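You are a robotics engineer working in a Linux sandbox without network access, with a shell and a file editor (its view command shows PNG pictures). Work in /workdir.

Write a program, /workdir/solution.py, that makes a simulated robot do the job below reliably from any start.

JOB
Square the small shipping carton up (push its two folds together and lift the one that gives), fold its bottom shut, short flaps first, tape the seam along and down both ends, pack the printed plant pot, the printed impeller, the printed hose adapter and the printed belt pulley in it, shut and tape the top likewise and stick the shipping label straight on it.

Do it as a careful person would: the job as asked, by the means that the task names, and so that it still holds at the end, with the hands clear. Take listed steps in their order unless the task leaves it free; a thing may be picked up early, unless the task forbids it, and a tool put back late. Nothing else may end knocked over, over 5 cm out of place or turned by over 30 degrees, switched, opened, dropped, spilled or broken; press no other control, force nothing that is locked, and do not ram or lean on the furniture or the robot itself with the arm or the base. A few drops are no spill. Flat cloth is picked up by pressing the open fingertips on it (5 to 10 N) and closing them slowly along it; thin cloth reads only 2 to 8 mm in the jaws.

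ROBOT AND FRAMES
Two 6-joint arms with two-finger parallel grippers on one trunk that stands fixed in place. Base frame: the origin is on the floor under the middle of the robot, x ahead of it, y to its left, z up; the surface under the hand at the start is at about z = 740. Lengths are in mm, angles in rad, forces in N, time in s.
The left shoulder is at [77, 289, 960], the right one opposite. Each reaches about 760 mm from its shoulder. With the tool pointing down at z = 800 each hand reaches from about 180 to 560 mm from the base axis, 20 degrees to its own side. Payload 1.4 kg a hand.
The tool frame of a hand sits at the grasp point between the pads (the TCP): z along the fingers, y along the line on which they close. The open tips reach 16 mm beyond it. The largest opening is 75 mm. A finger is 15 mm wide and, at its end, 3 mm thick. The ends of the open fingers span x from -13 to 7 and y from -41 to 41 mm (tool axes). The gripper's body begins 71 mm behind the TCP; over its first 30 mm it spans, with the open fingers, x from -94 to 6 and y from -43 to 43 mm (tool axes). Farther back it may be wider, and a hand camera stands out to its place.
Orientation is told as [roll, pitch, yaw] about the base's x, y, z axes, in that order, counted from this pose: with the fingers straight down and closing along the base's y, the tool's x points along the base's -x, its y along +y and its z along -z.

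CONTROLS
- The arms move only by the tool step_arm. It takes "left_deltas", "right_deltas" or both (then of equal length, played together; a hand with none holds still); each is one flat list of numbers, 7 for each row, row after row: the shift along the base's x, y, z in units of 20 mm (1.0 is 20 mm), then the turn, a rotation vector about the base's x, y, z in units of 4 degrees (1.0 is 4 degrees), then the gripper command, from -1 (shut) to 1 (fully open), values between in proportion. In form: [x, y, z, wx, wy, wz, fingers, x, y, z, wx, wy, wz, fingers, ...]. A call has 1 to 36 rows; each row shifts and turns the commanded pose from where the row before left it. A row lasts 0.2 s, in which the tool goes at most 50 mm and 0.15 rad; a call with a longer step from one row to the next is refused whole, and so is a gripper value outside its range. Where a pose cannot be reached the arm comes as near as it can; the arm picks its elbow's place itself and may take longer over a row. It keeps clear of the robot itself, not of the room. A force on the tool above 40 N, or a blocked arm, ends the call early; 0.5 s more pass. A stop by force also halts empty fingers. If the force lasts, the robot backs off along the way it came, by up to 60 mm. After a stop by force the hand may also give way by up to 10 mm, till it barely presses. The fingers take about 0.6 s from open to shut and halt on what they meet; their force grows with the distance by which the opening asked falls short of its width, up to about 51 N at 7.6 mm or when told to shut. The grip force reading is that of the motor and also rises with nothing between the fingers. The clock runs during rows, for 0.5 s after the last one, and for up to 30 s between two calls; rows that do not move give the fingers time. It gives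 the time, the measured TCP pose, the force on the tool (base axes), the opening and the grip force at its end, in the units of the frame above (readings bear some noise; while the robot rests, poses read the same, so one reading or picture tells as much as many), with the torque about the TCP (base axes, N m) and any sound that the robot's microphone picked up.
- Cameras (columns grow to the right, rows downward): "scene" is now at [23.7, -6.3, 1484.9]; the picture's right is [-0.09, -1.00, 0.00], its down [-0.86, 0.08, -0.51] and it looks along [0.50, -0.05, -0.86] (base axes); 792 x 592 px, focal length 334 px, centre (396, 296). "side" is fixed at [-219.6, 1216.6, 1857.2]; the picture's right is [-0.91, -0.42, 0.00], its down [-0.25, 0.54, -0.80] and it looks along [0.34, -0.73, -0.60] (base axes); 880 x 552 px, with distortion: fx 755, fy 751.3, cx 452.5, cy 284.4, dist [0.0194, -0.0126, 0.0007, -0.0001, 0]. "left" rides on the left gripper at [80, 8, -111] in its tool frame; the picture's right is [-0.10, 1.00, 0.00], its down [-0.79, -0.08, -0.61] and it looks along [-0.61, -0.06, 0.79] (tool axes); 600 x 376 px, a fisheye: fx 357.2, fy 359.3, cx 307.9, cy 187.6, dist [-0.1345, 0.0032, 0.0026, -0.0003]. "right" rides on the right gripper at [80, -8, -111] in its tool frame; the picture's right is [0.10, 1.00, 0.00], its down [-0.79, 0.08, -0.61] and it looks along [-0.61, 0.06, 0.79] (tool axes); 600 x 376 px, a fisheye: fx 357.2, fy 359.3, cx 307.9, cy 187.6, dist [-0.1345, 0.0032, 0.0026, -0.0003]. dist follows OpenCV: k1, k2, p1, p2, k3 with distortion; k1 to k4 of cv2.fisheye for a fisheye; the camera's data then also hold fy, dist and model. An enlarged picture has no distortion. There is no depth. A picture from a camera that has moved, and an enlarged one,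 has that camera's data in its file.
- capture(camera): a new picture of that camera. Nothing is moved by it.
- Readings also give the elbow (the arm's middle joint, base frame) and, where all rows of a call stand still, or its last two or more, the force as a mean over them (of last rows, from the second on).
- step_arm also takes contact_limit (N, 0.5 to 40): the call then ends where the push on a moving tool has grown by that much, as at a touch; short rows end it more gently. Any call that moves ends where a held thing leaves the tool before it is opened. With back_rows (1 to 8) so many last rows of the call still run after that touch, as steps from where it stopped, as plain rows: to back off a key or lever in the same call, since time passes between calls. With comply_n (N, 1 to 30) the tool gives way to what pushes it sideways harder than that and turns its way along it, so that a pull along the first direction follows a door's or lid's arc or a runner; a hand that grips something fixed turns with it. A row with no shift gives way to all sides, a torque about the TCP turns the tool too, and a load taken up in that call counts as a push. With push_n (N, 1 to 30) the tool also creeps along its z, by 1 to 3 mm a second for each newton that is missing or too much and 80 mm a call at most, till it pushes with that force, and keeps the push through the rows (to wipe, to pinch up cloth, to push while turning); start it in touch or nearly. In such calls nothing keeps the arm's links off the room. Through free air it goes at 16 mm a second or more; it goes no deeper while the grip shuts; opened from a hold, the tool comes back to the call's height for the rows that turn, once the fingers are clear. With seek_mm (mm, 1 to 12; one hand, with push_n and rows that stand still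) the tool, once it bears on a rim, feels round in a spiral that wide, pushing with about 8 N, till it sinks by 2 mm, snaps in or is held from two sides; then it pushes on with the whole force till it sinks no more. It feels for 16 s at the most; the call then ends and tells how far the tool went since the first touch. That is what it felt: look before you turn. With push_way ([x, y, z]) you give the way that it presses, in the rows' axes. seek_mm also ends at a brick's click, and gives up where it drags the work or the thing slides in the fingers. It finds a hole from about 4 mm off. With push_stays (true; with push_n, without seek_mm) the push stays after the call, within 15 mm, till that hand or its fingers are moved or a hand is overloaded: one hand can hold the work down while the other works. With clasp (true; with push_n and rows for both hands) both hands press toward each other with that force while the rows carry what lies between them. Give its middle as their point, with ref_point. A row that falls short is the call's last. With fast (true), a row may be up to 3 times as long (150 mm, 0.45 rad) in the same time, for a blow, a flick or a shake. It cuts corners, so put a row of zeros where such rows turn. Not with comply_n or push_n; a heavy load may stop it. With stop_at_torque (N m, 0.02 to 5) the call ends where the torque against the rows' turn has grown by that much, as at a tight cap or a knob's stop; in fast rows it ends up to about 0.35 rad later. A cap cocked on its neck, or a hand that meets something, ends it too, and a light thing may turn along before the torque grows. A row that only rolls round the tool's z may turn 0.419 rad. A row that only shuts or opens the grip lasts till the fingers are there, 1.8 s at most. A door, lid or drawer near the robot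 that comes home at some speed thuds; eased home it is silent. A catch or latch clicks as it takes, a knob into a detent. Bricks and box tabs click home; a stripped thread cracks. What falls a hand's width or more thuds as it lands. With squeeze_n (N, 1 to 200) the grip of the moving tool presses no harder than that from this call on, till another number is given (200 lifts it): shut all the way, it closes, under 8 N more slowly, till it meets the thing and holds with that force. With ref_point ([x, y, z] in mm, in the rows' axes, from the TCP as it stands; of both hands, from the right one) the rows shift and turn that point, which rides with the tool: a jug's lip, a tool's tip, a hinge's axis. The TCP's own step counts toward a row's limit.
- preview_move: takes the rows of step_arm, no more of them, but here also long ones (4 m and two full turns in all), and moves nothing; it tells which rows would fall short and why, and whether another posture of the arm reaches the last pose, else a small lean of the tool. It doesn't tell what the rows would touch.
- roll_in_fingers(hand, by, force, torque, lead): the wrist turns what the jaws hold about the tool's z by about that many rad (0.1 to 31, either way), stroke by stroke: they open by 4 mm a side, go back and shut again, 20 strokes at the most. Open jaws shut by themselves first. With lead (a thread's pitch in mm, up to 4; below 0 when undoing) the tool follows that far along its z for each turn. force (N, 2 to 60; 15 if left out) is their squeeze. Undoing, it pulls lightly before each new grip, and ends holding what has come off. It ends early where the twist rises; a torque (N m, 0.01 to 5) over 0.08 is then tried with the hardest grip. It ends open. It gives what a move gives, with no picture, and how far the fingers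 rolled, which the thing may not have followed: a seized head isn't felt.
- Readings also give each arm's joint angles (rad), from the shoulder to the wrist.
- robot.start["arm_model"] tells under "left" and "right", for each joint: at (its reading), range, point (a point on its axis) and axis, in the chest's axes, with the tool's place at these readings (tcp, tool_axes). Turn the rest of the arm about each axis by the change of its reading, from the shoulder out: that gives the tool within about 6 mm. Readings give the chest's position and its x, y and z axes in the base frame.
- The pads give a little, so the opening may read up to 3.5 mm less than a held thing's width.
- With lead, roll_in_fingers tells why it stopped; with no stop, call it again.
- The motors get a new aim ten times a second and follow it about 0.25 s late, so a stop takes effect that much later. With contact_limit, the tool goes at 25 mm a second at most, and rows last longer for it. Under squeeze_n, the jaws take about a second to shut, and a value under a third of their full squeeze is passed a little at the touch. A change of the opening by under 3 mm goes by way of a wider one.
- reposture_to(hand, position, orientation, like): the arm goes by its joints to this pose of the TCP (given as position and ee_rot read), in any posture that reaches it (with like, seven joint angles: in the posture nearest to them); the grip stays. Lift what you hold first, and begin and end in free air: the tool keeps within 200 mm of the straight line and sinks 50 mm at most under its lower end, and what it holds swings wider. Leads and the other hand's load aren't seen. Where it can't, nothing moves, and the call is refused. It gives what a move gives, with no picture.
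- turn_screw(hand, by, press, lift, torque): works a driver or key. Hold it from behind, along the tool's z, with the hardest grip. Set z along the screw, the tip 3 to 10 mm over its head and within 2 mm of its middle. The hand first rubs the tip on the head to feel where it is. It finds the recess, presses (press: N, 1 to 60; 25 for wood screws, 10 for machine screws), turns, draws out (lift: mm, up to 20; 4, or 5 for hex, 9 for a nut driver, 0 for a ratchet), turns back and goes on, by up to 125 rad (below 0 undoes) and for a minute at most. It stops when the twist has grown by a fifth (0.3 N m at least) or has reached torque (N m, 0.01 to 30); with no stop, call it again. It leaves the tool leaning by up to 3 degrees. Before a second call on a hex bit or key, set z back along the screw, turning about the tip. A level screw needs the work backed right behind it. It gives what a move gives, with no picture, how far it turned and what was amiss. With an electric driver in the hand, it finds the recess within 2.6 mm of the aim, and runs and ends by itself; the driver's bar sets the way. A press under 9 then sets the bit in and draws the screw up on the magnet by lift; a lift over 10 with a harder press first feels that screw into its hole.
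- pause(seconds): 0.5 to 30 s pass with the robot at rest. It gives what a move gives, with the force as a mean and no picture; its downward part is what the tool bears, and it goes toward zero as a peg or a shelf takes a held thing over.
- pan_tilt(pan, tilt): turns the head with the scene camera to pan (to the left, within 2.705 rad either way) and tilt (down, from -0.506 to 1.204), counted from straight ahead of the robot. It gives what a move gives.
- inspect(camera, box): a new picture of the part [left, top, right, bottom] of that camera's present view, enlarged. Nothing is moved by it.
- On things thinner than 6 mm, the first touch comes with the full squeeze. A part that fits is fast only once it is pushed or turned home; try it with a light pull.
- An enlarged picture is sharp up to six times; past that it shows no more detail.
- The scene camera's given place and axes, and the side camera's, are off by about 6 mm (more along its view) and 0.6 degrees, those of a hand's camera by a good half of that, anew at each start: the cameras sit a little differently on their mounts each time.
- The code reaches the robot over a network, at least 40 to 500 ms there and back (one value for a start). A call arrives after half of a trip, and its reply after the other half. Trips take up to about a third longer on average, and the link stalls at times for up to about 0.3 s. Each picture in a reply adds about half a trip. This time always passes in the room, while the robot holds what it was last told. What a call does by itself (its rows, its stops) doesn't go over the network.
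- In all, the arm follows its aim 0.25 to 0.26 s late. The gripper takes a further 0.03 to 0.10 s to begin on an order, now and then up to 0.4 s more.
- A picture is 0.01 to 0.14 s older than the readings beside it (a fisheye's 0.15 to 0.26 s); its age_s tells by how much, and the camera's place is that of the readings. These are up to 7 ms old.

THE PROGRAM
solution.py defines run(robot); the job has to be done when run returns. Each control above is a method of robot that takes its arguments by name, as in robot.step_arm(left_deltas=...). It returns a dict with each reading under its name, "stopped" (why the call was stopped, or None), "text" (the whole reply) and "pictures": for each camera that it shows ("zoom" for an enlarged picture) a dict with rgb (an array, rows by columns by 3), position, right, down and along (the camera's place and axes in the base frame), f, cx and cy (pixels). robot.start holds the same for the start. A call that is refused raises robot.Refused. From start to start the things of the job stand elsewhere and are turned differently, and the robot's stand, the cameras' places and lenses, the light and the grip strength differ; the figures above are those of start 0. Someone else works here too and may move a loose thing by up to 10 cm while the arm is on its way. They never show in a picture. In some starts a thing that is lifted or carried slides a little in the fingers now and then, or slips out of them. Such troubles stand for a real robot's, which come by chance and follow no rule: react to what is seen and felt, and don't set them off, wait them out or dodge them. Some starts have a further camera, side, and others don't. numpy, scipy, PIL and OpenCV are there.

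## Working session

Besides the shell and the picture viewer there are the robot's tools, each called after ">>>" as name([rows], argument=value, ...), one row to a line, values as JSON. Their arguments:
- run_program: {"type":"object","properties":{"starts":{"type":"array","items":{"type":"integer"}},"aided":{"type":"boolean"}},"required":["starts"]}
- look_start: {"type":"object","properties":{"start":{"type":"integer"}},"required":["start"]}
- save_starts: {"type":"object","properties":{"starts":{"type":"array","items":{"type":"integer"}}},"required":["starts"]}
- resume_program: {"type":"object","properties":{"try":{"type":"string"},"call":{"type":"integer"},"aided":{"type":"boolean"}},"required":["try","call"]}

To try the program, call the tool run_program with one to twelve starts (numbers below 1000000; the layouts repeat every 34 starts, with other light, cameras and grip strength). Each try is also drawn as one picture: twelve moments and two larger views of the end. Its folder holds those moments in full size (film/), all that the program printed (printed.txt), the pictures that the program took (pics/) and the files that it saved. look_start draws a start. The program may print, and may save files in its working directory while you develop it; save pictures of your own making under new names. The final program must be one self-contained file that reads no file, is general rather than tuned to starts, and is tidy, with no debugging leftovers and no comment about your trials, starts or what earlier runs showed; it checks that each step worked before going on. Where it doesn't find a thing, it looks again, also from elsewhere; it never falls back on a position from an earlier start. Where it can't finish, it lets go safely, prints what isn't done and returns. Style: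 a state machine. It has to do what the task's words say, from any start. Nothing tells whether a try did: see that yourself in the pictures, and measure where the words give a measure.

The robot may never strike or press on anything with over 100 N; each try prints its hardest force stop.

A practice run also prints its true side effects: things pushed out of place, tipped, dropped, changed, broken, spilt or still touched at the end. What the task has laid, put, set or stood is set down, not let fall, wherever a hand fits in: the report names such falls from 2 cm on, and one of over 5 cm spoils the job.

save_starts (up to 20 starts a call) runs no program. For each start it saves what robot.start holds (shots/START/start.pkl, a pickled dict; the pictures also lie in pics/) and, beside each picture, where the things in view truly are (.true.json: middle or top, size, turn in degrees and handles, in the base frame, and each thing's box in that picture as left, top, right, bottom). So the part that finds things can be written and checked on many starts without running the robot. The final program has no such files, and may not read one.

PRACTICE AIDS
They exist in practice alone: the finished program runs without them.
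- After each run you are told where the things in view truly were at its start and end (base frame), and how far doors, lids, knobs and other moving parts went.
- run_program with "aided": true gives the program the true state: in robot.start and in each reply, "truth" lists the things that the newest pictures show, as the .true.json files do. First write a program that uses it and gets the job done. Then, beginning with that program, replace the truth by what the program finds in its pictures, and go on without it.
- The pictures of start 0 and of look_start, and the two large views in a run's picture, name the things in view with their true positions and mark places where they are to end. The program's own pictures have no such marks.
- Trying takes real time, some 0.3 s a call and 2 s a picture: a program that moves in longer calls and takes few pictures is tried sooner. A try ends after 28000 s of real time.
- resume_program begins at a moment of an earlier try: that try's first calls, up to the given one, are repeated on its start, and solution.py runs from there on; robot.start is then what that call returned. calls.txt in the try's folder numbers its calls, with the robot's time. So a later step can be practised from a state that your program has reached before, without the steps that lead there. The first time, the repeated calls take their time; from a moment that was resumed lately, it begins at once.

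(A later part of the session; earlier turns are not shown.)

```bash
cd /workdir && cat src/30_arms.py
```

```text
# ---------------------------------------------------------------- the arms

LOWEST = vec(-2.583, -1.536, .035, -1.536, .035, -2.059)
HIGHEST = vec(3.019, 2.059, 3.054, 1.536, 3.107, 2.059)
STIFFNESS = vec(80, 80, 80, 10, 10, 10)                     # N m per rad
MOST_LEAD = (40.0, 3.0)                                     # mm, and mm per N: an arm whose command leads by much more counts as blocked
UPPER_ARM, FOREARM, FOREARM_BEND = 264.0, math.hypot(245, 60), math.atan2(60, 245)
DOWN = np.diag([-1.0, 1.0, -1.0])
REST = np.radians([0, -30, 100, 35, 90, 0])
TIP = 16.0
SHUT, WIDE = 0.0, 75.0


class Aim(namedtuple("Aim", "position axes loads opening", defaults=((), None))):
    """Where the tool is to be, the (force, point) pairs that it is to exert there, and how far its fingers open."""

    @property
    def tip(self):
        return self.position + TIP * self.axes[:, 2]

    def shifted(self, shift):
        return Aim(self.position + shift, self.axes, tuple((force, at + shift) for force, at in self.loads), self.opening)

    def back(self, distance):
        return self.free().shifted(-distance * self.axes[:, 2])

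    def free(self):
        return self._replace(loads=())

    def pushing(self, force, at=None):
        return self._replace(loads=self.loads + ((force, self.tip if at is None else at),))

    def opened(self, opening):
        return self._replace(opening=opening)


def fingertip(point, tool, opening=None):
    return Aim(point - TIP * tool[:, 2], tool, (), opening)


# What a hand carries, in the tool's frame: spheres round it, its weight and where that acts.
Burden = namedtuple("Burden", "spheres weight centre")


def joints(hand, aim):
    """The joint angles for an aim, and how far it lies inside the arm's reach, roughly in mm."""
    side, x, z = SIDE[hand], aim.axes[:, 0], aim.axes[:, 2]
    wrist = aim.position - 166.3 * z - 44 * x - (60, 300 * side, 960)
    swing = math.atan2(wrist[1], wrist[0])
    out = vec(math.cos(swing), math.sin(swing), 0)
    yaw = math.asin(max(-1.0, min(1.0, z[1] * out[0] - z[0] * out[1])))
    pitch = (math.atan2(-z[2], z @ out) + math.pi / 2) % (2 * math.pi) - math.pi / 2
    ahead, up = wrist @ out - 20 - 74 * math.cos(pitch), wrist[2] + 74 * math.sin(pitch)
    span = math.hypot(ahead, up)
    bend = math.acos(max(-1.0, min(1.0, (span ** 2 - UPPER_ARM ** 2 - FOREARM ** 2) / (2 * UPPER_ARM * FOREARM))))
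    shoulder = math.atan2(ahead, up) - math.atan2(FOREARM * math.sin(bend), UPPER_ARM + FOREARM * math.cos(bend))
    elbow = bend + FOREARM_BEND
    under = -math.sin(pitch) * out - math.cos(pitch) * Z
    roll = math.atan2(x @ cross(z, under), x @ under)
    q = vec(-side * swing, shoulder, elbow, pitch - shoulder - elbow + math.pi / 2, math.pi / 2 + side * yaw, -side * roll)
    return q, min(200 * min((q - LOWEST).min(), (HIGHEST - q).min()), UPPER_ARM + FOREARM - span)


def links(hand, q):
    """The tool's pose at joint angles, with a point on each joint's axis, those axes, and the forearm's start."""
    side = SIDE[hand]
    out = vec(math.cos(q[0]), -side * math.sin(q[0]), 0)
    left = vec(-out[1], out[0], 0)
    fore, pitch = q[1] + q[2] - math.pi / 2, q[1] + q[2] + q[3] - math.pi / 2
    base = vec(60, 300 * side, 960)
    shoulder = base + 20 * out
    elbow = shoulder + UPPER_ARM * (math.sin(q[1]) * out + math.cos(q[1]) * Z)
    forward, over = math.cos(fore) * out - math.sin(fore) * Z, math.sin(fore) * out + math.cos(fore) * Z
    knuckle = elbow + 245 * forward + 60 * over
    straight, up = math.cos(pitch) * out - math.sin(pitch) * Z, math.sin(pitch) * out + math.cos(pitch) * Z
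    wrist = knuckle + 74 * straight
    yaw, roll = side * (q[4] - math.pi / 2), -side * q[5]
    z = math.cos(yaw) * straight + math.sin(yaw) * left
    y = math.cos(yaw) * left - math.sin(yaw) * straight
    x, y = math.sin(roll) * y - math.cos(roll) * up, math.cos(roll) * y + math.sin(roll) * up
    tool = Aim(wrist + 166.3 * z + 44 * x, np.column_stack([x, y, z]))
    points, turns = vec(base, shoulder, elbow, knuckle, wrist, wrist), vec(-side * Z, left, left, left, side * up, -side * z)
    return tool, points, turns, elbow + 50 * forward + 60 * over


def hand_spheres(opening):
    fingers = [(x, side * (opening / 2 + y), z, r) for side in (1, -1) for x, y, z, r in
               ((-3, 0, 8, 8), (-12, 2, -12, 13), (-8, 8, -45, 15), (-40, 11, -42, 15), (-72, 12, -58, 17))]
    return np.vstack([beads((-44, 0, -166), (-44, 0, -105), 32, 3), beads((10, 0, -110), (62, 0, -112), 10, 4), [(80, 0, -113, 22)],
                      [(x, y, -86, 23) for x in (-75, -44, -12) for y in (-24, 24)], fingers])


def arm_spheres(hand, q, opening=SHUT, burden=None):
    """Spheres round an arm, from the shoulder out, its hand and what that carries."""
    tool, (_, shoulder, elbow, knuckle, wrist, _), turns, forearm = links(hand, q)
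    share = np.arange(6)[:, None] / 5
    centres = np.vstack([shoulder + share[1:] * (elbow - shoulder), forearm + share * (knuckle - forearm),
                         (knuckle + wrist) / 2, wrist, wrist + 50 * SIDE[hand] * turns[4]])
    held = HAND_SPHERES[round(opening / 5)]
    held = held.copy() if burden is None else np.vstack([held, burden.spheres])
    held[:, :3] = tool.position + held[:, :3] @ tool.axes.T
    return np.vstack([np.column_stack([centres, ARM_RADII]), held])


ARM_RADII = vec([36, 36, 36, 40, 42] + [38] * 6 + [40, 33, 34])
HAND_SPHERES = [hand_spheres(opening) for opening in range(0, 80, 5)]


def within_reach(hand, aim):
    """The aim, leaning about its fingertips as far as the wrist's range asks for."""
    for _ in range(5):
        q = joints(hand, aim)[0]
        excess = q[3] - np.clip(q[3], LOWEST[3] + .025, HIGHEST[3] - .025)
        if abs(excess) < .003:
            break
        axes = rot(links(hand, q)[2][3], -.5 * math.degrees(excess)) @ aim.axes
        aim = aim._replace(position=aim.tip - TIP * axes[:, 2], axes=axes)
    return aim


def command_for(hand, aim, burden=None, limited=True):
    """The pose to command so that the soft joints, giving way to the loads, bring the tool to the aim."""
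    loads = aim.loads + (((burden.weight * Z, aim.position + aim.axes @ burden.centre),) if burden else ())
    if not loads:
        return aim
    q = joints(hand, aim)[0]
    nominal, points, turns, _ = links(hand, q)
    give = sum((np.cross(at - points, force) * turns).sum(1) for force, at in loads) / 1000 / STIFFNESS
    excess = norm(links(hand, q + give)[0].position - nominal.position) - MOST_LEAD[1] * norm(sum(force for force, _ in loads))
    bent = links(hand, q + give * (MOST_LEAD[0] / max(excess, MOST_LEAD[0]) if limited else 1))[0]
    return Aim(aim.position + bent.position - nominal.position, bent.axes)


def find_route(start, goal, room, wanted=28):
    """Joint angles that lead from start to goal, by two growing trees; room(q) is the clearance there."""
    ends = [(q, room(q) - 3) for q in (start, goal)]

    def is_free(a, b):
        count = math.ceil(np.abs(b - a).max() / .045) + 1
        for share in sorted(np.linspace(0, 1, count), key=lambda s: abs(s - .5)):
            q = a + share * (b - a)
            if room(q) < min(wanted, *(spare + 60 * np.abs(q - end).max() for end, spare in ends)):
                return False
        return True

    if is_free(start, goal):
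        return [goal]
    random = np.random.default_rng()
    trees = [[[start]], [[goal]]]
    for attempt in range(1500):
        grown, other = trees[attempt % 2], trees[1 - attempt % 2]
        target = start + random.random() * (goal - start) + random.normal(size=6) * .6 * min(1.5, .4 + attempt / 100) - vec(0, .3, 0, 0, 0, 0)
        target = np.clip(target, LOWEST + vec(1.2, .4, .5, .1, .3, .05), HIGHEST - vec(1.6, .3, .4, .1, .3, .05))
        branch = min(grown, key=lambda path: norm(path[-1] - target))
        target = branch[-1] + (target - branch[-1]) * min(1, .7 / norm(target - branch[-1]))
        if not is_free(branch[-1], target):
            continue
        grown.append(branch + [target])
        meeting = min(other, key=lambda path: norm(path[-1] - target))
        if is_free(target, meeting[-1]):
            path = (grown[-1] + meeting[::-1])[::1 if attempt % 2 == 0 else -1]
            short = [start]
            while len(path) > 1:
                path = path[next(i for i in range(len(path) - 1, 0, -1) if i == 1 or is_free(path[0], path[i])):]
                short.append(path[0])
            return short[1:]
    return None


class Arms:
    """Moves the two arms and keeps track of what they were last told."""

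    def __init__(self, robot):
        self.robot = robot
        self.reading = robot.start
        self.burden = dict.fromkeys(HANDS)
        self.opening = {hand: self.width(hand) for hand in HANDS}
        self.aim = {hand: self.pose(hand) for hand in HANDS}
        self.command = dict(self.aim)
        self.sounds = []

    def pose(self, hand):
        return Aim(vec(self.reading[hand + "_position"]), Rotation.from_euler("xyz", self.reading[hand + "_ee_rot"]).as_matrix() @ DOWN)

    def width(self, hand):
        return float(self.reading[hand + "_gripper_width"])

    def spheres(self, hand):
        return arm_spheres(hand, joints(hand, self.pose(hand))[0], max(0, min(WIDE, self.width(hand))), self.burden[hand])

    def note(self, reply):
        self.reading = reply
        self.sounds += [line for line in reply["text"].splitlines() if line.startswith("heard")]

    def heard(self, sound):
        return any(sound in line for line in self.sounds)

    def pause(self, seconds):
        self.note(self.robot.pause(seconds=seconds))

    def move(self, speed=25, turn=7, squeeze=None, **ways):
        """Plays aims (one or a list for each hand) together, at so many mm and degrees a row at the most."""
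        ways = {hand: way if isinstance(way, list) else [way] for hand, way in ways.items()}
        rows = {hand: [] for hand in ways}
        for aims in zip(*ways.values()):
            deltas = {}
            for hand, aim in zip(ways, aims):
                before, after = self.command[hand], within_reach(hand, command_for(hand, aim, self.burden[hand]))
                deltas[hand] = (after.position - before.position, turn_between(before.axes, after.axes))
                self.aim[hand], self.command[hand] = aim, after
                self.opening[hand] = self.opening[hand] if aim.opening is None else aim.opening
            count = max(1, *(math.ceil(max(norm(shift) / speed, norm(angle) / turn)) for shift, angle in deltas.values()))
            for hand, (shift, angle) in deltas.items():
                rows[hand] += [[*shift / count / 20, *angle / count / 4, self.opening[hand] / WIDE * 2 - 1]] * count
        self.play(rows, **({"squeeze_n": squeeze} if squeeze else {}))

    def play(self, rows, **options):
        for first in range(0, len(next(iter(rows.values()))), 36):
            try:
                self.note(self.robot.step_arm(**{hand + "_deltas": [float(v) for row in rows[hand][first:first + 36] for v in row]
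                                                 for hand in rows}, **options))
                fault = self.reading["stopped"] or ("out of reach" in self.reading["text"] and "a pose was out of reach")
            except self.robot.Refused as refusal:
                fault = str(refusal)
            if fault:
                for hand in rows:
                    self.aim[hand] = self.command[hand] = self.pose(hand)
                raise Trouble(f"the move ended early: {fault}")

    def bear(self, hand, aim):
        """Presses with the shut fingers harder than a plain move may: the arm creeps on by itself. It needs a resync afterwards."""
        self.move(8, **{hand: aim})
        before, after = self.command[hand], command_for(hand, aim, limited=False)
        if norm(after.position - before.position) > 10:
            way, self.command[hand] = unit(after.position - before.position), after
            self.play({hand: [[0, 0, 0, *turn_between(before.axes, after.axes) / 24 / 4, -1]] * 24},
                      push_n=float(sum(force for force, _ in aim.loads) @ way), push_way=way.tolist())

    def fingers(self, hand, opening, squeeze=200):
        """Opens or shuts the fingers and gives their width."""
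        self.move(squeeze=squeeze, **{hand: self.aim[hand].opened(opening)})
        return self.width(hand)

    def beyond(self, hand, aim, point=None):
        """How far a point that rides with the tool, by default its tip, is from where the aim puts it."""
        point, pose = aim.tip if point is None else point, self.pose(hand)
        return pose.position + pose.axes @ aim.axes.T @ (point - aim.position) - point

    def touch(self, most=30, **feelers):
        """Feels along a way from an aim, for each hand (aim, way[, point]), till the tool bears on something.

        The command leads by 10 mm, and a tool that does not follow it is in touch. Gives how far along the way that is.
        """
        depths = dict.fromkeys(feelers, 0.0)
        for _ in range(16):
            self.move(6, **{hand: aim.free().shifted((depths[hand] + 10) * way) for hand, (aim, way, *_) in feelers.items()})
            found = {hand: self.beyond(hand, aim, *point) @ way for hand, (aim, way, *point) in feelers.items()}
            if all(abs(found[hand] - depths[hand]) < 2.5 for hand in feelers):
                return found
            if max(found.values()) > most:
                break
            depths = found
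        raise Trouble("nothing was felt where it should be")

    def settle(self, hand):
        """Takes out what the tool, in free air, has come to rest off its aim."""
        aim = self.aim[hand]
        error = aim.position - self.pose(hand).position
        if norm(error) > 2:
            self.move(**{hand: aim.shifted(.8 * error)})

    def resync(self, hand):
        """Tells the arm its aim afresh and in full, since a stop leaves it open what it was last told."""
        aim = self.aim[hand]
        with suppress(self.robot.Refused):
            self.note(self.robot.reposture_to(hand=hand, position=aim.position.tolist(), like=list(self.reading[hand + "_joint angles"]),
                                              orientation=Rotation.from_matrix(aim.axes @ DOWN).as_euler("xyz").tolist()))
            self.command[hand] = aim

    def travel(self, obstacles, speed=36, **goals):
        """Brings hands to their aims through free air, round the obstacles and each other."""
        here = {hand: joints(hand, self.pose(hand))[0] for hand in HANDS}
        ways = {}
        for hand, goal in goals.items():
            q, spare = joints(hand, within_reach(hand, goal))
            if spare < 0:
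                raise Trouble(f"the {hand} hand cannot reach {goal.position.round()}")
            other = OTHER[hand]
            beside = arm_spheres(other, here[other], self.opening[other], self.burden[other])

            def room(angles):
                spheres = arm_spheres(hand, angles, WIDE if goal.opening else self.opening[hand], self.burden[hand])
                wrist = spheres[12]
                return min(clearance(spheres, obstacles + TRUNK), separation(spheres, beside) - 20,
                           math.hypot(wrist[0] - 60, wrist[1] - 300 * SIDE[hand]) - 70 if wrist[0] > 0 else -1)

            route = find_route(np.clip(here[hand], LOWEST, HIGHEST), q, room)
            if route is None:
                raise Trouble(f"no way found for the {hand} arm")
            ways[hand], here[hand] = self.spread(hand, [here[hand]] + route, speed), q
        if len(ways) == 2:
            count = max(map(len, ways.values()))
            both = {hand: way + way[-1:] * (count - len(way)) for hand, way in ways.items()}
            shapes = [[arm_spheres(hand, q, WIDE, self.burden[hand]) for q in both[hand]] for hand in HANDS]
            turns = [both] if min(map(separation, *shapes)) > 50 else [{hand: way} for hand, way in ways.items()]
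        else:
            turns = [ways]
        for together in turns:
            self.move(48, 8.4, **{hand: [links(hand, q)[0].opened(goals[hand].opening) for q in way[:-1]] + [goals[hand]]
                                  for hand, way in together.items()})

    @staticmethod
    def spread(hand, route, speed):
        """One set of joint angles a row along a route, slower at its corners and ends."""
        rows = []
        for a, b in zip(route, route[1:]):
            poses = [links(hand, q)[0] for q in np.linspace(a, b, 9)]
            count = 8 * max(max(norm(p.position - o.position) / speed, norm(turn_between(o.axes, p.axes)) / (speed / 4.7))
                            for o, p in zip(poses, poses[1:]))
            pace = np.r_[.5, np.ones(max(0, math.ceil(count - 1))), .5]
            rows += [a + share * (b - a) for share in np.cumsum(pace) / pace.sum()]
        return rows


def rest_aim(hand):
    return links(hand, REST)[0]
```

```bash
cd /workdir && cat src/40_poses.py
```

```text
# ---------------------------------------------------------------- the poses of each manoeuvre

SQUARE_ON, ASLANT = 90.0, 139.0           # the seam's heading for two-handed work, and for taping
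SPREAD = 12                               # how far the short top flaps stand out for packing


def outward(hand, point):
    """The level direction from a shoulder to a point."""
    return unit(level(point - (60, 300 * SIDE[hand], 0)))


def from_above(hand, point, least_tilt):
    """The shut fingertips at a point, with the tool leaning away from its shoulder, the more the farther off that is."""
    way, tilt = outward(hand, point), (norm(level(point - (60, 300 * SIDE[hand], 0))) - 330) / 6
    return fingertip(point, axes(leaning(way, float(np.clip(tilt, least_tilt, 46))), -way), SHUT)


def drag_aim(hand, flat, height):
    return from_above(hand, flat.at(70 if hand == "left" else -190, 0, height), 5)


def pin_aim(flat, across, height):
    """The left fingertips, which slip in between the near flaps and hold the lower one down."""
    way = heading(flat.yaw - 107)
    return fingertip(flat.at(-20, across, height), axes(leaning(way, 33), cross(Z, way)), SHUT)


def hold_aim(flat, height):
    """The right fingertips on the far flaps, opposite the left ones."""
    return from_above("right", flat.at(-15, 88, height), 30)


def fold_aim(flat, angle, radius=150, height=3):
    """The right fingertips on the fold that gives, with the end wall raised to an angle."""
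    lean = .3 + .25 * float(np.clip((angle - 60) / 40, 0, 1))
    tool = axes(.1 * flat.across + lean * flat.along - (1.02 - .4 * lean) * Z, -flat.across)
    return fingertip(flat.at(-112 - radius * cos(angle), -30, height + radius * sin(angle)), tool, SHUT)


# A quarter turn about the seam's direction, near side up. From the middle of the walls, as the carton is before: how far it
# reaches down and away from the robot, and where the fingertips go (away, up). They are open, and so turn it with them.
Quarter = namedtuple("Quarter", "below beyond axle")
STAND_UP = Quarter(FLANK, TUBE, (0, 14))
LAY_DOWN = Quarter(TUBE, FLANK, (-12, -6))
SET_UPRIGHT = Quarter(FLANK, WALL / 2 + 3, (-17, 13))

# The ways in which the carton with the taped bottom can be: the box that it fills, and the turn that it needs next.
Posture = namedtuple("Posture", "low high quarter")
POSTURES = {"upside down": Posture((-END, -FLANK, 0), (END, FLANK, UPSIDE_DOWN), LAY_DOWN),
            "lying": Posture((-END, -WALL / 2 - 4, 0), (END, TUBE, 2 * FLANK), SET_UPRIGHT),
            "backwards": Posture((-END, -TUBE, 0), (END, WALL / 2 + 4, 2 * FLANK), STAND_UP),
            "open": Posture((-END, -FLANK, 0), (END, FLANK, UPRIGHT + FLAP), None)}


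def by_end_wall(hand, carton):
    """The spot at which a carton that stood square on would have its end wall, on a hand's side, in the same place."""
    return carton.turned(SQUARE_ON - carton.yaw, carton.at(SIDE[hand] * END))


def clasp_aim(hand, carton, quarter, share, lift=0, gap=0, force=0):
    """The fingertips on an end wall, part of the way through a quarter turn."""
    inward, turn = -SIDE[hand] * carton.along, rot(carton.along, 90 * share)
    tool = axes(cos(58) * leaning(carton.across, 65 - 90 * share) + sin(58) * inward, inward)
    height = quarter.beyond * sin(90 * share) + quarter.below * cos(90 * share) + lift
    point = carton.at(SIDE[hand] * (END + gap), 0, height) + turn @ (quarter.axle[0] * carton.across + quarter.axle[1] * Z)
    return fingertip(point, tool, 62).pushing(force * inward)


def slide_aim(hand, carton, height):
    """The shut fingertips on the squared carton's upper side, to slide it about."""
    return from_above(hand, carton.at(SIDE[hand] * 88, 0, height), 32)


def short_flap_aim(hand, carton, top, angle, gap=0, force=0, radius=50):
    out = SIDE[hand] * carton.along
    up_the_flap, off_the_flap = cos(angle) * Z - sin(angle) * out, cos(angle) * out + sin(angle) * Z
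    point = carton.at(SIDE[hand] * 108.5, 0, top - 8) + radius * up_the_flap + (6 + gap) * off_the_flap
    tilt = float(np.interp(angle, (0, 75, 115, 165), (50, 25, 25, 8)))
    return fingertip(point, axes(leaning(-out, tilt), out), SHUT).pushing(-force * off_the_flap)


def brace_aim(hand, carton, top, gap=0):
    """The fingertips on an end wall, just under its flap."""
    return short_flap_aim(hand, carton, top, 0, gap, 0, -4)


def spread_aim(hand, carton, long, angle, gap=0, force=0, radius=55):
    """The shut fingertips inside a long or a short top flap, which is folded out by an angle."""
    side = SIDE[hand] * carton.along
    out, hinge = (SIDE[hand] * carton.across, 74.5) if long else (side, 108.5)
    way, tilt = (unit(.4 * carton.across - side), 28) if long else (carton.across, 12)
    up_the_flap, onto_the_flap = cos(angle) * Z + sin(angle) * out, cos(angle) * out - sin(angle) * Z
    point = carton.at(0, 0, UPRIGHT - 7) + hinge * out + radius * up_the_flap - (6 + gap) * onto_the_flap
    return fingertip(point, axes(leaning(way, tilt), -way), SHUT).pushing(force * onto_the_flap)


def pinch_aim(carton, top, angle=0, lift=0, down=0, opening=None):
    """The left fingers round the end of the far long flap, which is folded in by an angle."""
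    t, n = carton.along, carton.across
    up_the_flap = cos(angle) * Z - sin(angle) * n
    tool = axes(-sin(62) * t - cos(62) * up_the_flap, cos(62) * t - sin(62) * up_the_flap)
    aim = Aim(carton.at(80, 74.5, top - 4 + lift) + 50 * up_the_flap, tool, (), opening)
    return aim.pushing(-down * Z, carton.at(30))


def near_flap_aim(carton, top, angle, gap=0, force=0):
    n = carton.across
    up_the_flap, off_the_flap = cos(angle) * Z + sin(angle) * n, sin(angle) * Z - cos(angle) * n
    point = carton.at(-35, -74.5, top - 4) + np.interp(angle, (0, 20, 40, 90), (56, 58, 64, 58)) * up_the_flap + (4 + gap) * off_the_flap
    return fingertip(point, axes(leaning(n, 55 - angle / 3) + .25 * carton.along, -n), SHUT).pushing(-force * off_the_flap)


def straddle_aim(carton, top, angle=90, gap=0, force=0):
    """The left fingertips, one over each long flap; the far flap is folded in by an angle."""
    n = carton.across
    up_the_flap, off_the_flap = cos(angle) * Z - sin(angle) * n, sin(angle) * Z + cos(angle) * n
    point = carton.at(70, 74.5, top - 4) + 46 * up_the_flap + (5 + gap) * off_the_flap
    return fingertip(point - 31 * n, axes(leaning(-carton.along, 27), -Z), 60).pushing(-force * off_the_flap, point)


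def steady_aim(carton, top, force=0):
    """The left fingertips on the top beside the tape, clear of the tape gun at the left end."""
    way = heading(carton.yaw - 202)
    return fingertip(carton.at(32, 40, top), axes(leaning(way, 38), -way) @ rot(Z, 12), SHUT).pushing(force * (carton.along / 6 - Z))


# A grip on the tape gun's handle: the tool's pose in the gun's frame. The gun is fetched by a plain one and
# works by the reversed one, with the hand's camera towards the roll.
PLAIN_GRIPS = {tilt: Aim(vec(-80, -17, -4), axes(leaning(X, tilt), -X)) for tilt in (0, 12, 24, 36)}
REVERSED_GRIP = Aim(vec(-42, -17, -4), axes(leaning(X, 10), X))


def gun_grip_aim(gun, grip, lift=0, opening=None):
    return Aim(gun.put(grip.position + (GUN_HALF + lift) * Z), gun.axes @ grip.axes, (), opening)


def gun_burden(grip):
    spheres = np.column_stack([(GUN_SPHERES[:, :3] - grip.position) @ grip.axes, GUN_SPHERES[:, 3]])
    return Burden(spheres, 5.0, (vec(25, -5, -3) - grip.position) @ grip.axes)


def roller_aim(carton, grip, along, height, pitch, force=np.zeros(3), across=0):
    """The hand's pose that puts the roller's axis square across the seam; at pitch 0 the gun points straight down."""
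    t = carton.along
    x, y = leaning(-t, pitch), -leaning(t, 90 - pitch)
    gun = np.column_stack([x, y, cross(x, y)])
    point = carton.at(along, across, height)
    return Aim(point + gun @ (grip.position - ROLLER), gun @ grip.axes).pushing(force, point)


def part_aim(part, spot, way, tilt, height=0, opening=None):
    """The fingers round a part, the tool leaning along a way with its camera trailing."""
    return Aim(spot.at(0, 0, height + part.grip + TIP * cos(tilt)), axes(leaning(way, tilt), -way), (), opening)


def part_burden(part, tilt):
    radius, height = part_size(part)
    down = vec(sin(tilt), 0, cos(tilt))
    return Burden(np.r_[down * (part.grip + TIP * cos(tilt) - height / 2), radius + 3][None], 0, np.zeros(3))


TILTS = (8, 20, 35, 47)                   # at more than the last, the hand's camera would meet the table

# Where each part goes in the carton, how far the tool leans so that the hand fits in, where the hand enters, and at
# what height it moves aside. The places are a little too far out: the hand then nudges the carton, and so is at its wall.
Slot = namedtuple("Slot", "along across tilt entry height")
SLOTS = {IMPELLER: Slot(-84, 24, 40, -60, 26), PULLEY: Slot(84, -24, 40, 61, 26),
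         ADAPTER: Slot(33, 25, 14, 25, 42), POT: Slot(-26, -25, 11, -19, 52)}
FLOOR = 7.0


def slot_aim(part, carton, along, across, height):
    """The hand with a part, so high over the carton's floor. High up it leans more, which lengthens its reach."""
    tilt = max(SLOTS[part].tilt, np.interp(height, (75, 120, 200), (11, 24, 38)))
    return part_aim(part, Spot(*carton.at(along, across)[:2], 0), -SIDE[part.hand] * carton.along, tilt, FLOOR + height)


def label_goal(carton):
    return Spot(*carton.at(0, -18)[:2], carton.yaw)


def label_aim(label, height, skew, tilt, depth=13, opening=None):
    """The left fingers above and below the label's free end, at an angle to its length; the label dips by the tilt."""
    way = heading(label.yaw + 180 + skew)
    tool = rot(label.across, tilt) @ axes(way, cross(Z, way))
    return fingertip(label.at(LABEL_LENGTH / 2, 0, height) + depth * way, tool, opening)


def label_burden(skew):
    return Burden(np.r_[rot(Y, -skew) @ vec(0, 0, 45), 50][None], 0, np.zeros(3))


def smoothing_aim(label, along, height, force=0):
    """The right fingertips on the label's middle line."""
    way = heading(label.yaw - 50)
    return fingertip(label.at(along, 0, height), axes(leaning(way, 35), -way), SHUT).pushing(-force * Z)
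```

```bash
cd /workdir && sed -n 325,612p src/60_job.py
```

```text
        arms.move(10, right=aim.shifted(75 * Z).opened(SHUT))

    def lay_gun(self, spot):
        arms = self.arms
        self.travel(speed=26, right=gun_grip_aim(spot, self.grip, 70))
        arms.move(12, right=gun_grip_aim(spot, self.grip, 15))
        arms.move(5, right=gun_grip_aim(spot, self.grip, 0))
        arms.burden["right"] = None
        arms.move(5, right=gun_grip_aim(spot, self.grip, -1))
        arms.fingers("right", 56)
        arms.move(18, right=gun_grip_aim(spot, self.grip, 80))
        self.grip, self.scene.gun = None, spot

    def look_for_flat(self):
        self.scene.carton = self.search("flat carton", lambda view: find_flat(view, self.scene.bench))
        self.scene.carton_size = (FLAT_LOW, FLAT_HIGH)
        return self.scene.carton

    def slide(self, goal, aim_of, height, shape):
        """Slides the carton over the table, under a fingertip of each hand."""
        arms, start = self.arms, self.scene.carton
        self.travel(**{hand: aim_of(hand, start, height + 35) for hand in HANDS})
        self.check_carton(shape)
        depths = arms.touch(**{hand: (aim_of(hand, start, height + 2), -Z) for hand in HANDS})

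        def dragging(hand, share):
            aim, ahead = (aim_of(hand, start.towards(goal, s), height + 2 - depths[hand]) for s in (share, share + .01))
            return aim.pushing(-5 * Z + (2.2 * unit(ahead.tip - aim.tip) if share else 0))

        arms.move(8, **together(dragging, np.linspace(0, 1, 2 + int(start.off(goal)[1] / 8))))
        self.scene.carton = goal
        arms.move(12, **together(lambda hand, lift: aim_of(hand, goal, height + lift), (4, 40)))
        self.rest(*HANDS)

    def align(self):
        """Slides the flat carton to where it can be squared."""
        flat, goal = self.look_for_flat(), self.plan.squaring
        distance, angle = flat.off(goal)
        if self.plan.squaring_cost(flat) < self.plan.squaring_cost(goal) + 100 * self.visits["align", self.top] or distance < 8 and angle < 3:
            return "square"
        self.slide(goal, drag_aim, 10, [corners(FLAT_LOW, FLAT_HIGH)])
        return "align"

    def check_carton(self, bodies):
        """Makes sure, with the hands already near, that the carton is still where it was seen."""
        view, carton = self.carton_view(40), self.scene.carton
        here, _, quality = fit_carton(view, carton, lambda: bodies)
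        if quality < .85:
            here = max((here, _, quality), fit_carton(view, carton, lambda: bodies, (), 100), key=lambda fit: fit[2])[0]
        distance, angle = here.off(carton)
        if distance > 16 or angle > 8:
            self.scene.carton = here
            raise Trouble("the carton has been moved")

    # ------------------------------------------------------------ squaring and turning the carton

    def pin(self, flat):
        """Wedges the left fingertips in between the near flaps, while the right ones keep the carton from sliding."""
        arms = self.arms
        depths = arms.touch(left=(pin_aim(flat, -108, 18), -Z), right=(hold_aim(flat, 18), -Z))
        upper, hold = 18 - depths["left"], hold_aim(flat, 18 - depths["right"]).pushing(-11 * Z)
        arms.move(10, right=hold)
        for below in (6, 8, 4.5, 9):
            arms.move(10, left=[pin_aim(flat, -112, upper + 14), pin_aim(flat, -148, upper + 10), pin_aim(flat, -148, upper - below + 1)])
            error = arms.beyond("left", pin_aim(flat, -148, upper - below))[2]
            arms.move(4, left=pin_aim(flat, -117, upper - below - .5 * error))
            across = (arms.pose("left").tip - flat.origin) @ flat.across
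            arms.move(4, left=pin_aim(flat, across, upper - 8).pushing(3 * flat.across - 10 * Z))
            if 6.5 < TABLE + upper - arms.pose("left").tip[2] < 13:
                return pin_aim(flat, across, upper - 8)
            arms.move(10, left=pin_aim(flat, -148, upper + 10))
        raise Trouble("the fingertips did not get in between the flaps")

    def square(self):
        """Pins the lower wall by its flap, and feels for the fold that gives."""
        arms, flat, self.retry = self.arms, self.scene.carton, "align"
        self.travel(left=pin_aim(flat, -108, 45), right=hold_aim(flat, 45))
        self.check_carton([corners(FLAT_LOW, FLAT_HIGH)])
        pin = self.pin(flat).pushing(3 * flat.across - 15 * Z)
        arms.move(left=[pin] * 2, right=[hold_aim(flat, 45), fold_aim(flat, 0, 170, 40)])
        height = 9 - arms.touch(right=(fold_aim(flat, 0, 167, 6), -Z))["right"]
        arms.move(8, right=fold_aim(flat, 0, 165, height))
        depth = arms.touch(right=(fold_aim(flat, 0, 156, height), flat.along))["right"]
        stages = [(angle, 152 - angle / 18) for angle in (0, 0, 5, 10, 20, 35, 50, 70, 90, 105, 120, 135, 137)]
        return self.raise_fold(pin, Spot(*flat.at(depth - 4)[:2], flat.yaw), height, stages, 8)

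    def raise_fold(self, pin, flat, height, stages, seconds):
        """Pushes the end wall up, by (angle, radius), and holds it well past square, since it springs back."""
        arms, radius, self.retry = self.arms, stages[-1][1], "stand_up"

        def raising(hand, stage):
            angle = stage[0]
            way = np.interp(angle, (15, 50), (1, sin(angle))) * (flat.along - .38 * flat.across) + min(0, cos(angle)) * Z
            push = np.interp(angle, (10, 45, 120, 135), (7, 2.5, 2.5, 3.5)) * way
            return pin.pushing(-.8 * level(push)) if hand == "left" else fold_aim(flat, *stage, height).pushing(push)

        self.scene.carton_size = (vec(-END, -TUBE, 0), vec(END, TUBE, 2 * FLANK))
        arms.move(7, **together(raising, stages))
        arms.pause(seconds)
        arms.move(12, left=[pin] * 5, right=[fold_aim(flat, angle, radius + 5, height) for angle in (125, 110, 95, 80)] + [fold_aim(flat, 62, 177, height)])
        arms.move(15, left=[pin.free().shifted(10 * Z), pin_aim(flat, -134, 48)], right=[fold_aim(flat, 55, 190)] * 2)
        self.rest(*HANDS)
        return "stand_up"

    def look_at_lying_carton(self):
        """Gives the angle at which its end walls stand."""
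        view = self.carton_view()
        fits = [fit_carton(view, self.scene.carton, lambda angle: [lying_shape(angle)], [skew], 50) for skew in (10, 50, 90)]
        spot, (skew,), quality = max(fits, key=lambda fit: fit[2])
        if quality < .75:
            raise Trouble("the carton does not look as it should")
        self.scene.carton = spot
        return skew

    def square_again(self):
        """Pins the carton that stands open but leans, and pushes it past square once more."""
        arms, skew, self.retry = self.arms, self.look_at_lying_carton(), "stand_up"
        flat = self.scene.carton
        self.travel(left=pin_aim(flat, -130, 48), right=fold_aim(flat, skew - 20, 175))
        arms.move(12, left=pin_aim(flat, -112, 22), right=fold_aim(flat, skew - 15, 125))
        height = 8 - arms.touch(left=(pin_aim(flat, -112, 8), -Z))["left"]
        pin = pin_aim(flat, -112, height).pushing(3 * flat.across - 15 * Z)
        return self.raise_fold(pin, flat, 3, [(angle, 125) for angle in (skew - 12, *steps(skew - 12, 138, 15))], min(10, 92 - skew))

    def clasp(self, quarter, share, shape, spots):
        """Presses both hands on the end walls, and gives the gap between where they bear and where the walls were seen."""
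        arms, gap = self.arms, 0

        def beside(lift, *pressing):
            return {hand: clasp_aim(hand, spots[hand], quarter, share, lift - 20 * share, *pressing) for hand in HANDS}

        self.travel(**beside(25, 24))
        self.check_carton(shape)
        arms.move(15, **beside(0, 22))
        while gap > -25:
            arms.move(6, **beside(0, gap, CLASP))
            error = sum(arms.beyond(hand, arms.aim[hand]) @ spots[hand].along * SIDE[hand] for hand in HANDS) / 2
            gap += error
            if error > -3:
                return gap
        raise Trouble("the hands did not bear on the end walls")

    def carry_carton(self, quarter, shape, turned=0):
        """Takes the carton between both hands, swings its near side up unless it is turned already, and sets it down square on."""
        arms, goal = self.arms, self.plan.square_on
        starts = {hand: by_end_wall(hand, self.scene.carton) for hand in HANDS}
        gap = self.clasp(quarter, turned, shape, starts)

        def carrying(hand, stage):
            share, lift = stage
            return clasp_aim(hand, starts[hand].towards(goal, min(1, 1.6 * share)), quarter, max(turned, share), -20 if turned else lift, gap, CLASP)

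        self.scene.carton_size = (vec(-END, -TUBE, 0), vec(END, TUBE, 2 * TUBE))
        arms.move(9, 4, **together(carrying, [(0, 0), (0, 26)] + [(share, 32) for share in steps(0, 1, .17)]))
        arms.move(5, **together(carrying, [(1, -5)]))
        self.scene.carton = goal

    def unclasp(self):
        arms, along = self.arms, self.plan.square_on.along
        arms.move(10, **together(lambda hand, away: arms.aim[hand].free().shifted(SIDE[hand] * away * along + away / 2 * Z), (0, 28)))
        self.rest(*HANDS)

    def look_at_tube(self):
        """Gives the angle between the walls of the carton that stands with both ends open."""
        return self.look_at_carton(lambda angle: [tube_shape(angle)], 90)[0]

    def true_up(self):
        """Shifts the hands that clasp the standing carton against each other, till its corners are square."""
        for _ in range(3):
            error = 91 - self.look_at_tube()
            if abs(error) < 2.5:
                break
            self.arms.move(4, **{hand: self.arms.aim[hand].shifted(SIDE[hand] * END * sin(error) * self.plan.square_on.across) for hand in HANDS})

    def stand_up(self):
        """Stands the squared carton on one of its open ends."""
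        self.scene.carton, posture = find_posture(self.carton_view(), self.scene.carton, 204, 204)
        if posture == "open":
            self.scene.carton_size = (vec(-END, -FLANK, 0), vec(END, FLANK, 2 * TUBE))
            skew = self.look_at_tube()
            if abs(skew - 90) < 7:
                self.finished("square the carton up")
                return "crease_short_flaps"
            self.carry_carton(STAND_UP, [tube_shape(skew)], 1)
        else:
            skew = self.look_at_lying_carton()
            if skew < 80:
                return "align" if skew < 15 else "square_again"
            self.carry_carton(STAND_UP, [lying_shape(skew)])
        with suppress(Trouble):
            self.true_up()
        self.unclasp()
        return "stand_up"

    def look_at_open_carton(self, short):
        """Gives the shape of the standing carton, whose short flaps are folded in by an angle, and its long flaps' angles."""
        near, far = self.look_at_carton(lambda *long: standing_shape(self.top, (short, short, *long)), 0, 0)
        return standing_shape(self.top, (short, short, near, far)), near, far

    def face_open_carton(self, short):
        """As look_at_open_carton, but shoves the carton back first if it has strayed from its station."""
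        seen = self.look_at_open_carton(short)
        start, goal = self.scene.carton, self.plan.square_on
        if start.off(goal)[0] < 42 and start.off(goal)[1] < 14:
            return seen
        self.carry_carton(STAND_UP if self.top == UPSIDE_DOWN else SET_UPRIGHT, seen[0], 1)
        self.unclasp()
        return self.look_at_open_carton(short)

    # ------------------------------------------------------------ shutting a face

    def crease_short_flaps(self):
        """Folds the short flaps half way, one at a time, while the other hand keeps the light carton from sliding."""
        arms, top = self.arms, self.top
        first = 0 if top == UPSIDE_DOWN else -15
        shape, _, _ = self.face_open_carton(first)
        carton = self.scene.carton
        self.travel(**{hand: short_flap_aim(hand, carton, top, first, 35) for hand in HANDS})
        self.check_carton(shape)
        for hand, other in OTHER.items():
            arms.move(15, **{other: [brace_aim(other, carton, top, 22), brace_aim(other, carton, top)],
                             hand: [short_flap_aim(hand, carton, top, first, gap) for gap in (30, 15)]})
            for angles in (range(first, 46, 15), (60, 75, 90, 105)):
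                arms.move(10, **{hand: [short_flap_aim(hand, carton, top, angle, 0, 1.5 + angle / 66) for angle in angles]})
                if norm(arms.beyond(hand, arms.aim[hand])) > 25:
                    self.retry = "spread_long_flaps" if top == UPRIGHT else self.retry
                    raise Trouble("a short flap did not give")
            arms.move(15, **{other: [brace_aim(other, carton, top, 22)] * 3,
                             hand: [short_flap_aim(hand, carton, top, *stage) for stage in ((70,), (35, 12), (0, 35))]})
        return "fold_short_flaps"

    def fold_short_flaps(self):
        """Folds both short flaps in, well past level, since they spring back."""
        arms, carton, top, last, self.retry = self.arms, self.scene.carton, self.top, 165, "crease_short_flaps"
        arms.move(15, **together(lambda hand, angle: short_flap_aim(hand, carton, top, angle, 20), (0, 25)))
        arms.move(10, **together(lambda hand, angle: short_flap_aim(hand, carton, top, angle, 0, angle / 41), range(45, last + 1, 15)))
        if max(norm(arms.beyond(hand, arms.aim[hand])) for hand in HANDS) > 22:
            raise Trouble("the short flaps did not go down")
        arms.pause(8 if top == UPSIDE_DOWN else 15)
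        arms.move(15, **together(lambda hand, angle: short_flap_aim(hand, carton, top, angle), range(last - 15, 59, -15)))
        arms.move(**{hand: short_flap_aim(hand, carton, top, 45, 50) for hand in HANDS})
        self.rest(*HANDS)
        return "fold_long_flaps"

    def draw_carton(self, start, goal, far):
        """Draws the open carton over the table by its far flap, which the left hand pinches."""
        self.arms.move(10, 3, left=[pinch_aim(start.towards(goal, share), self.top, far, 4, -1) for share in np.linspace(0, 1, 6)]
                       + [pinch_aim(goal, self.top, far)])
        self.scene.carton = goal

    def fold_long_flaps(self):
        """Draws the carton round by its far flap, folds both long flaps and leaves the left hand holding them down."""
        arms, top, goal = self.arms, self.top, self.plan.taping
        shape, _, far = self.look_at_open_carton(90)
        start = self.scene.carton
        start = start.turned(max(0, SQUARE_ON + 2 - start.yaw), start.at(80, FLANK))
        self.travel(left=pinch_aim(start, top, far, opening=50).back(70))
        self.check_carton(shape)
        arms.move(15, left=pinch_aim(start, top, far))
        if not 1.2 < arms.fingers("left", SHUT) < 6:
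            arms.fingers("left", 40)
            arms.move(15, left=arms.aim["left"].back(70))
            raise Trouble("the far flap was not gripped")
        self.draw_carton(start, goal, far)
        self.look_at_open_carton(90)
        carton = self.scene.carton
        pinch = pinch_aim(goal, top, far)

        def folding(hand, angle):
            push = near_flap_aim(carton, top, angle, 0, np.interp(angle, (0, 20, 40, 80, 90), (1.5, 5.5, 6.5, 7, 10)))
            force, at = push.loads[0]
            return push if hand == "right" else pinch.pushing(-(force @ carton.across) * carton.across, at).pushing(-5 * Z, carton.at(30))

        self.travel(right=near_flap_aim(carton, top, 0, 40))
        self.fold_near_flap(folding, carton, far)
        most = next((angle for angle in (76, 70, 64) if Sweep([("left", pinch_aim(carton, top, angle))]).cost([]) < 150), 58)
        self.retry = "refold_long_flaps"
        arms.move(8, 4, left=[pinch_aim(carton, top, angle, 0, 5) for angle in steps(0, most, 13)])
        arms.pause(4)
        free = most - 31
        arms.move(8, 4, left=[pinch_aim(carton, top, most - 16, 0, 3), pinch_aim(carton, top, free)])
        arms.fingers("left", 22)
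        arms.move(15, left=pinch_aim(carton, top, free).back(75))
        return self.hold_long_flaps(free - 8)

    def fold_near_flap(self, folding, carton, far):
        """Where a short flap that has risen again is in the near flap's way, the carton goes back to have that folded."""
        arms = self.arms
```

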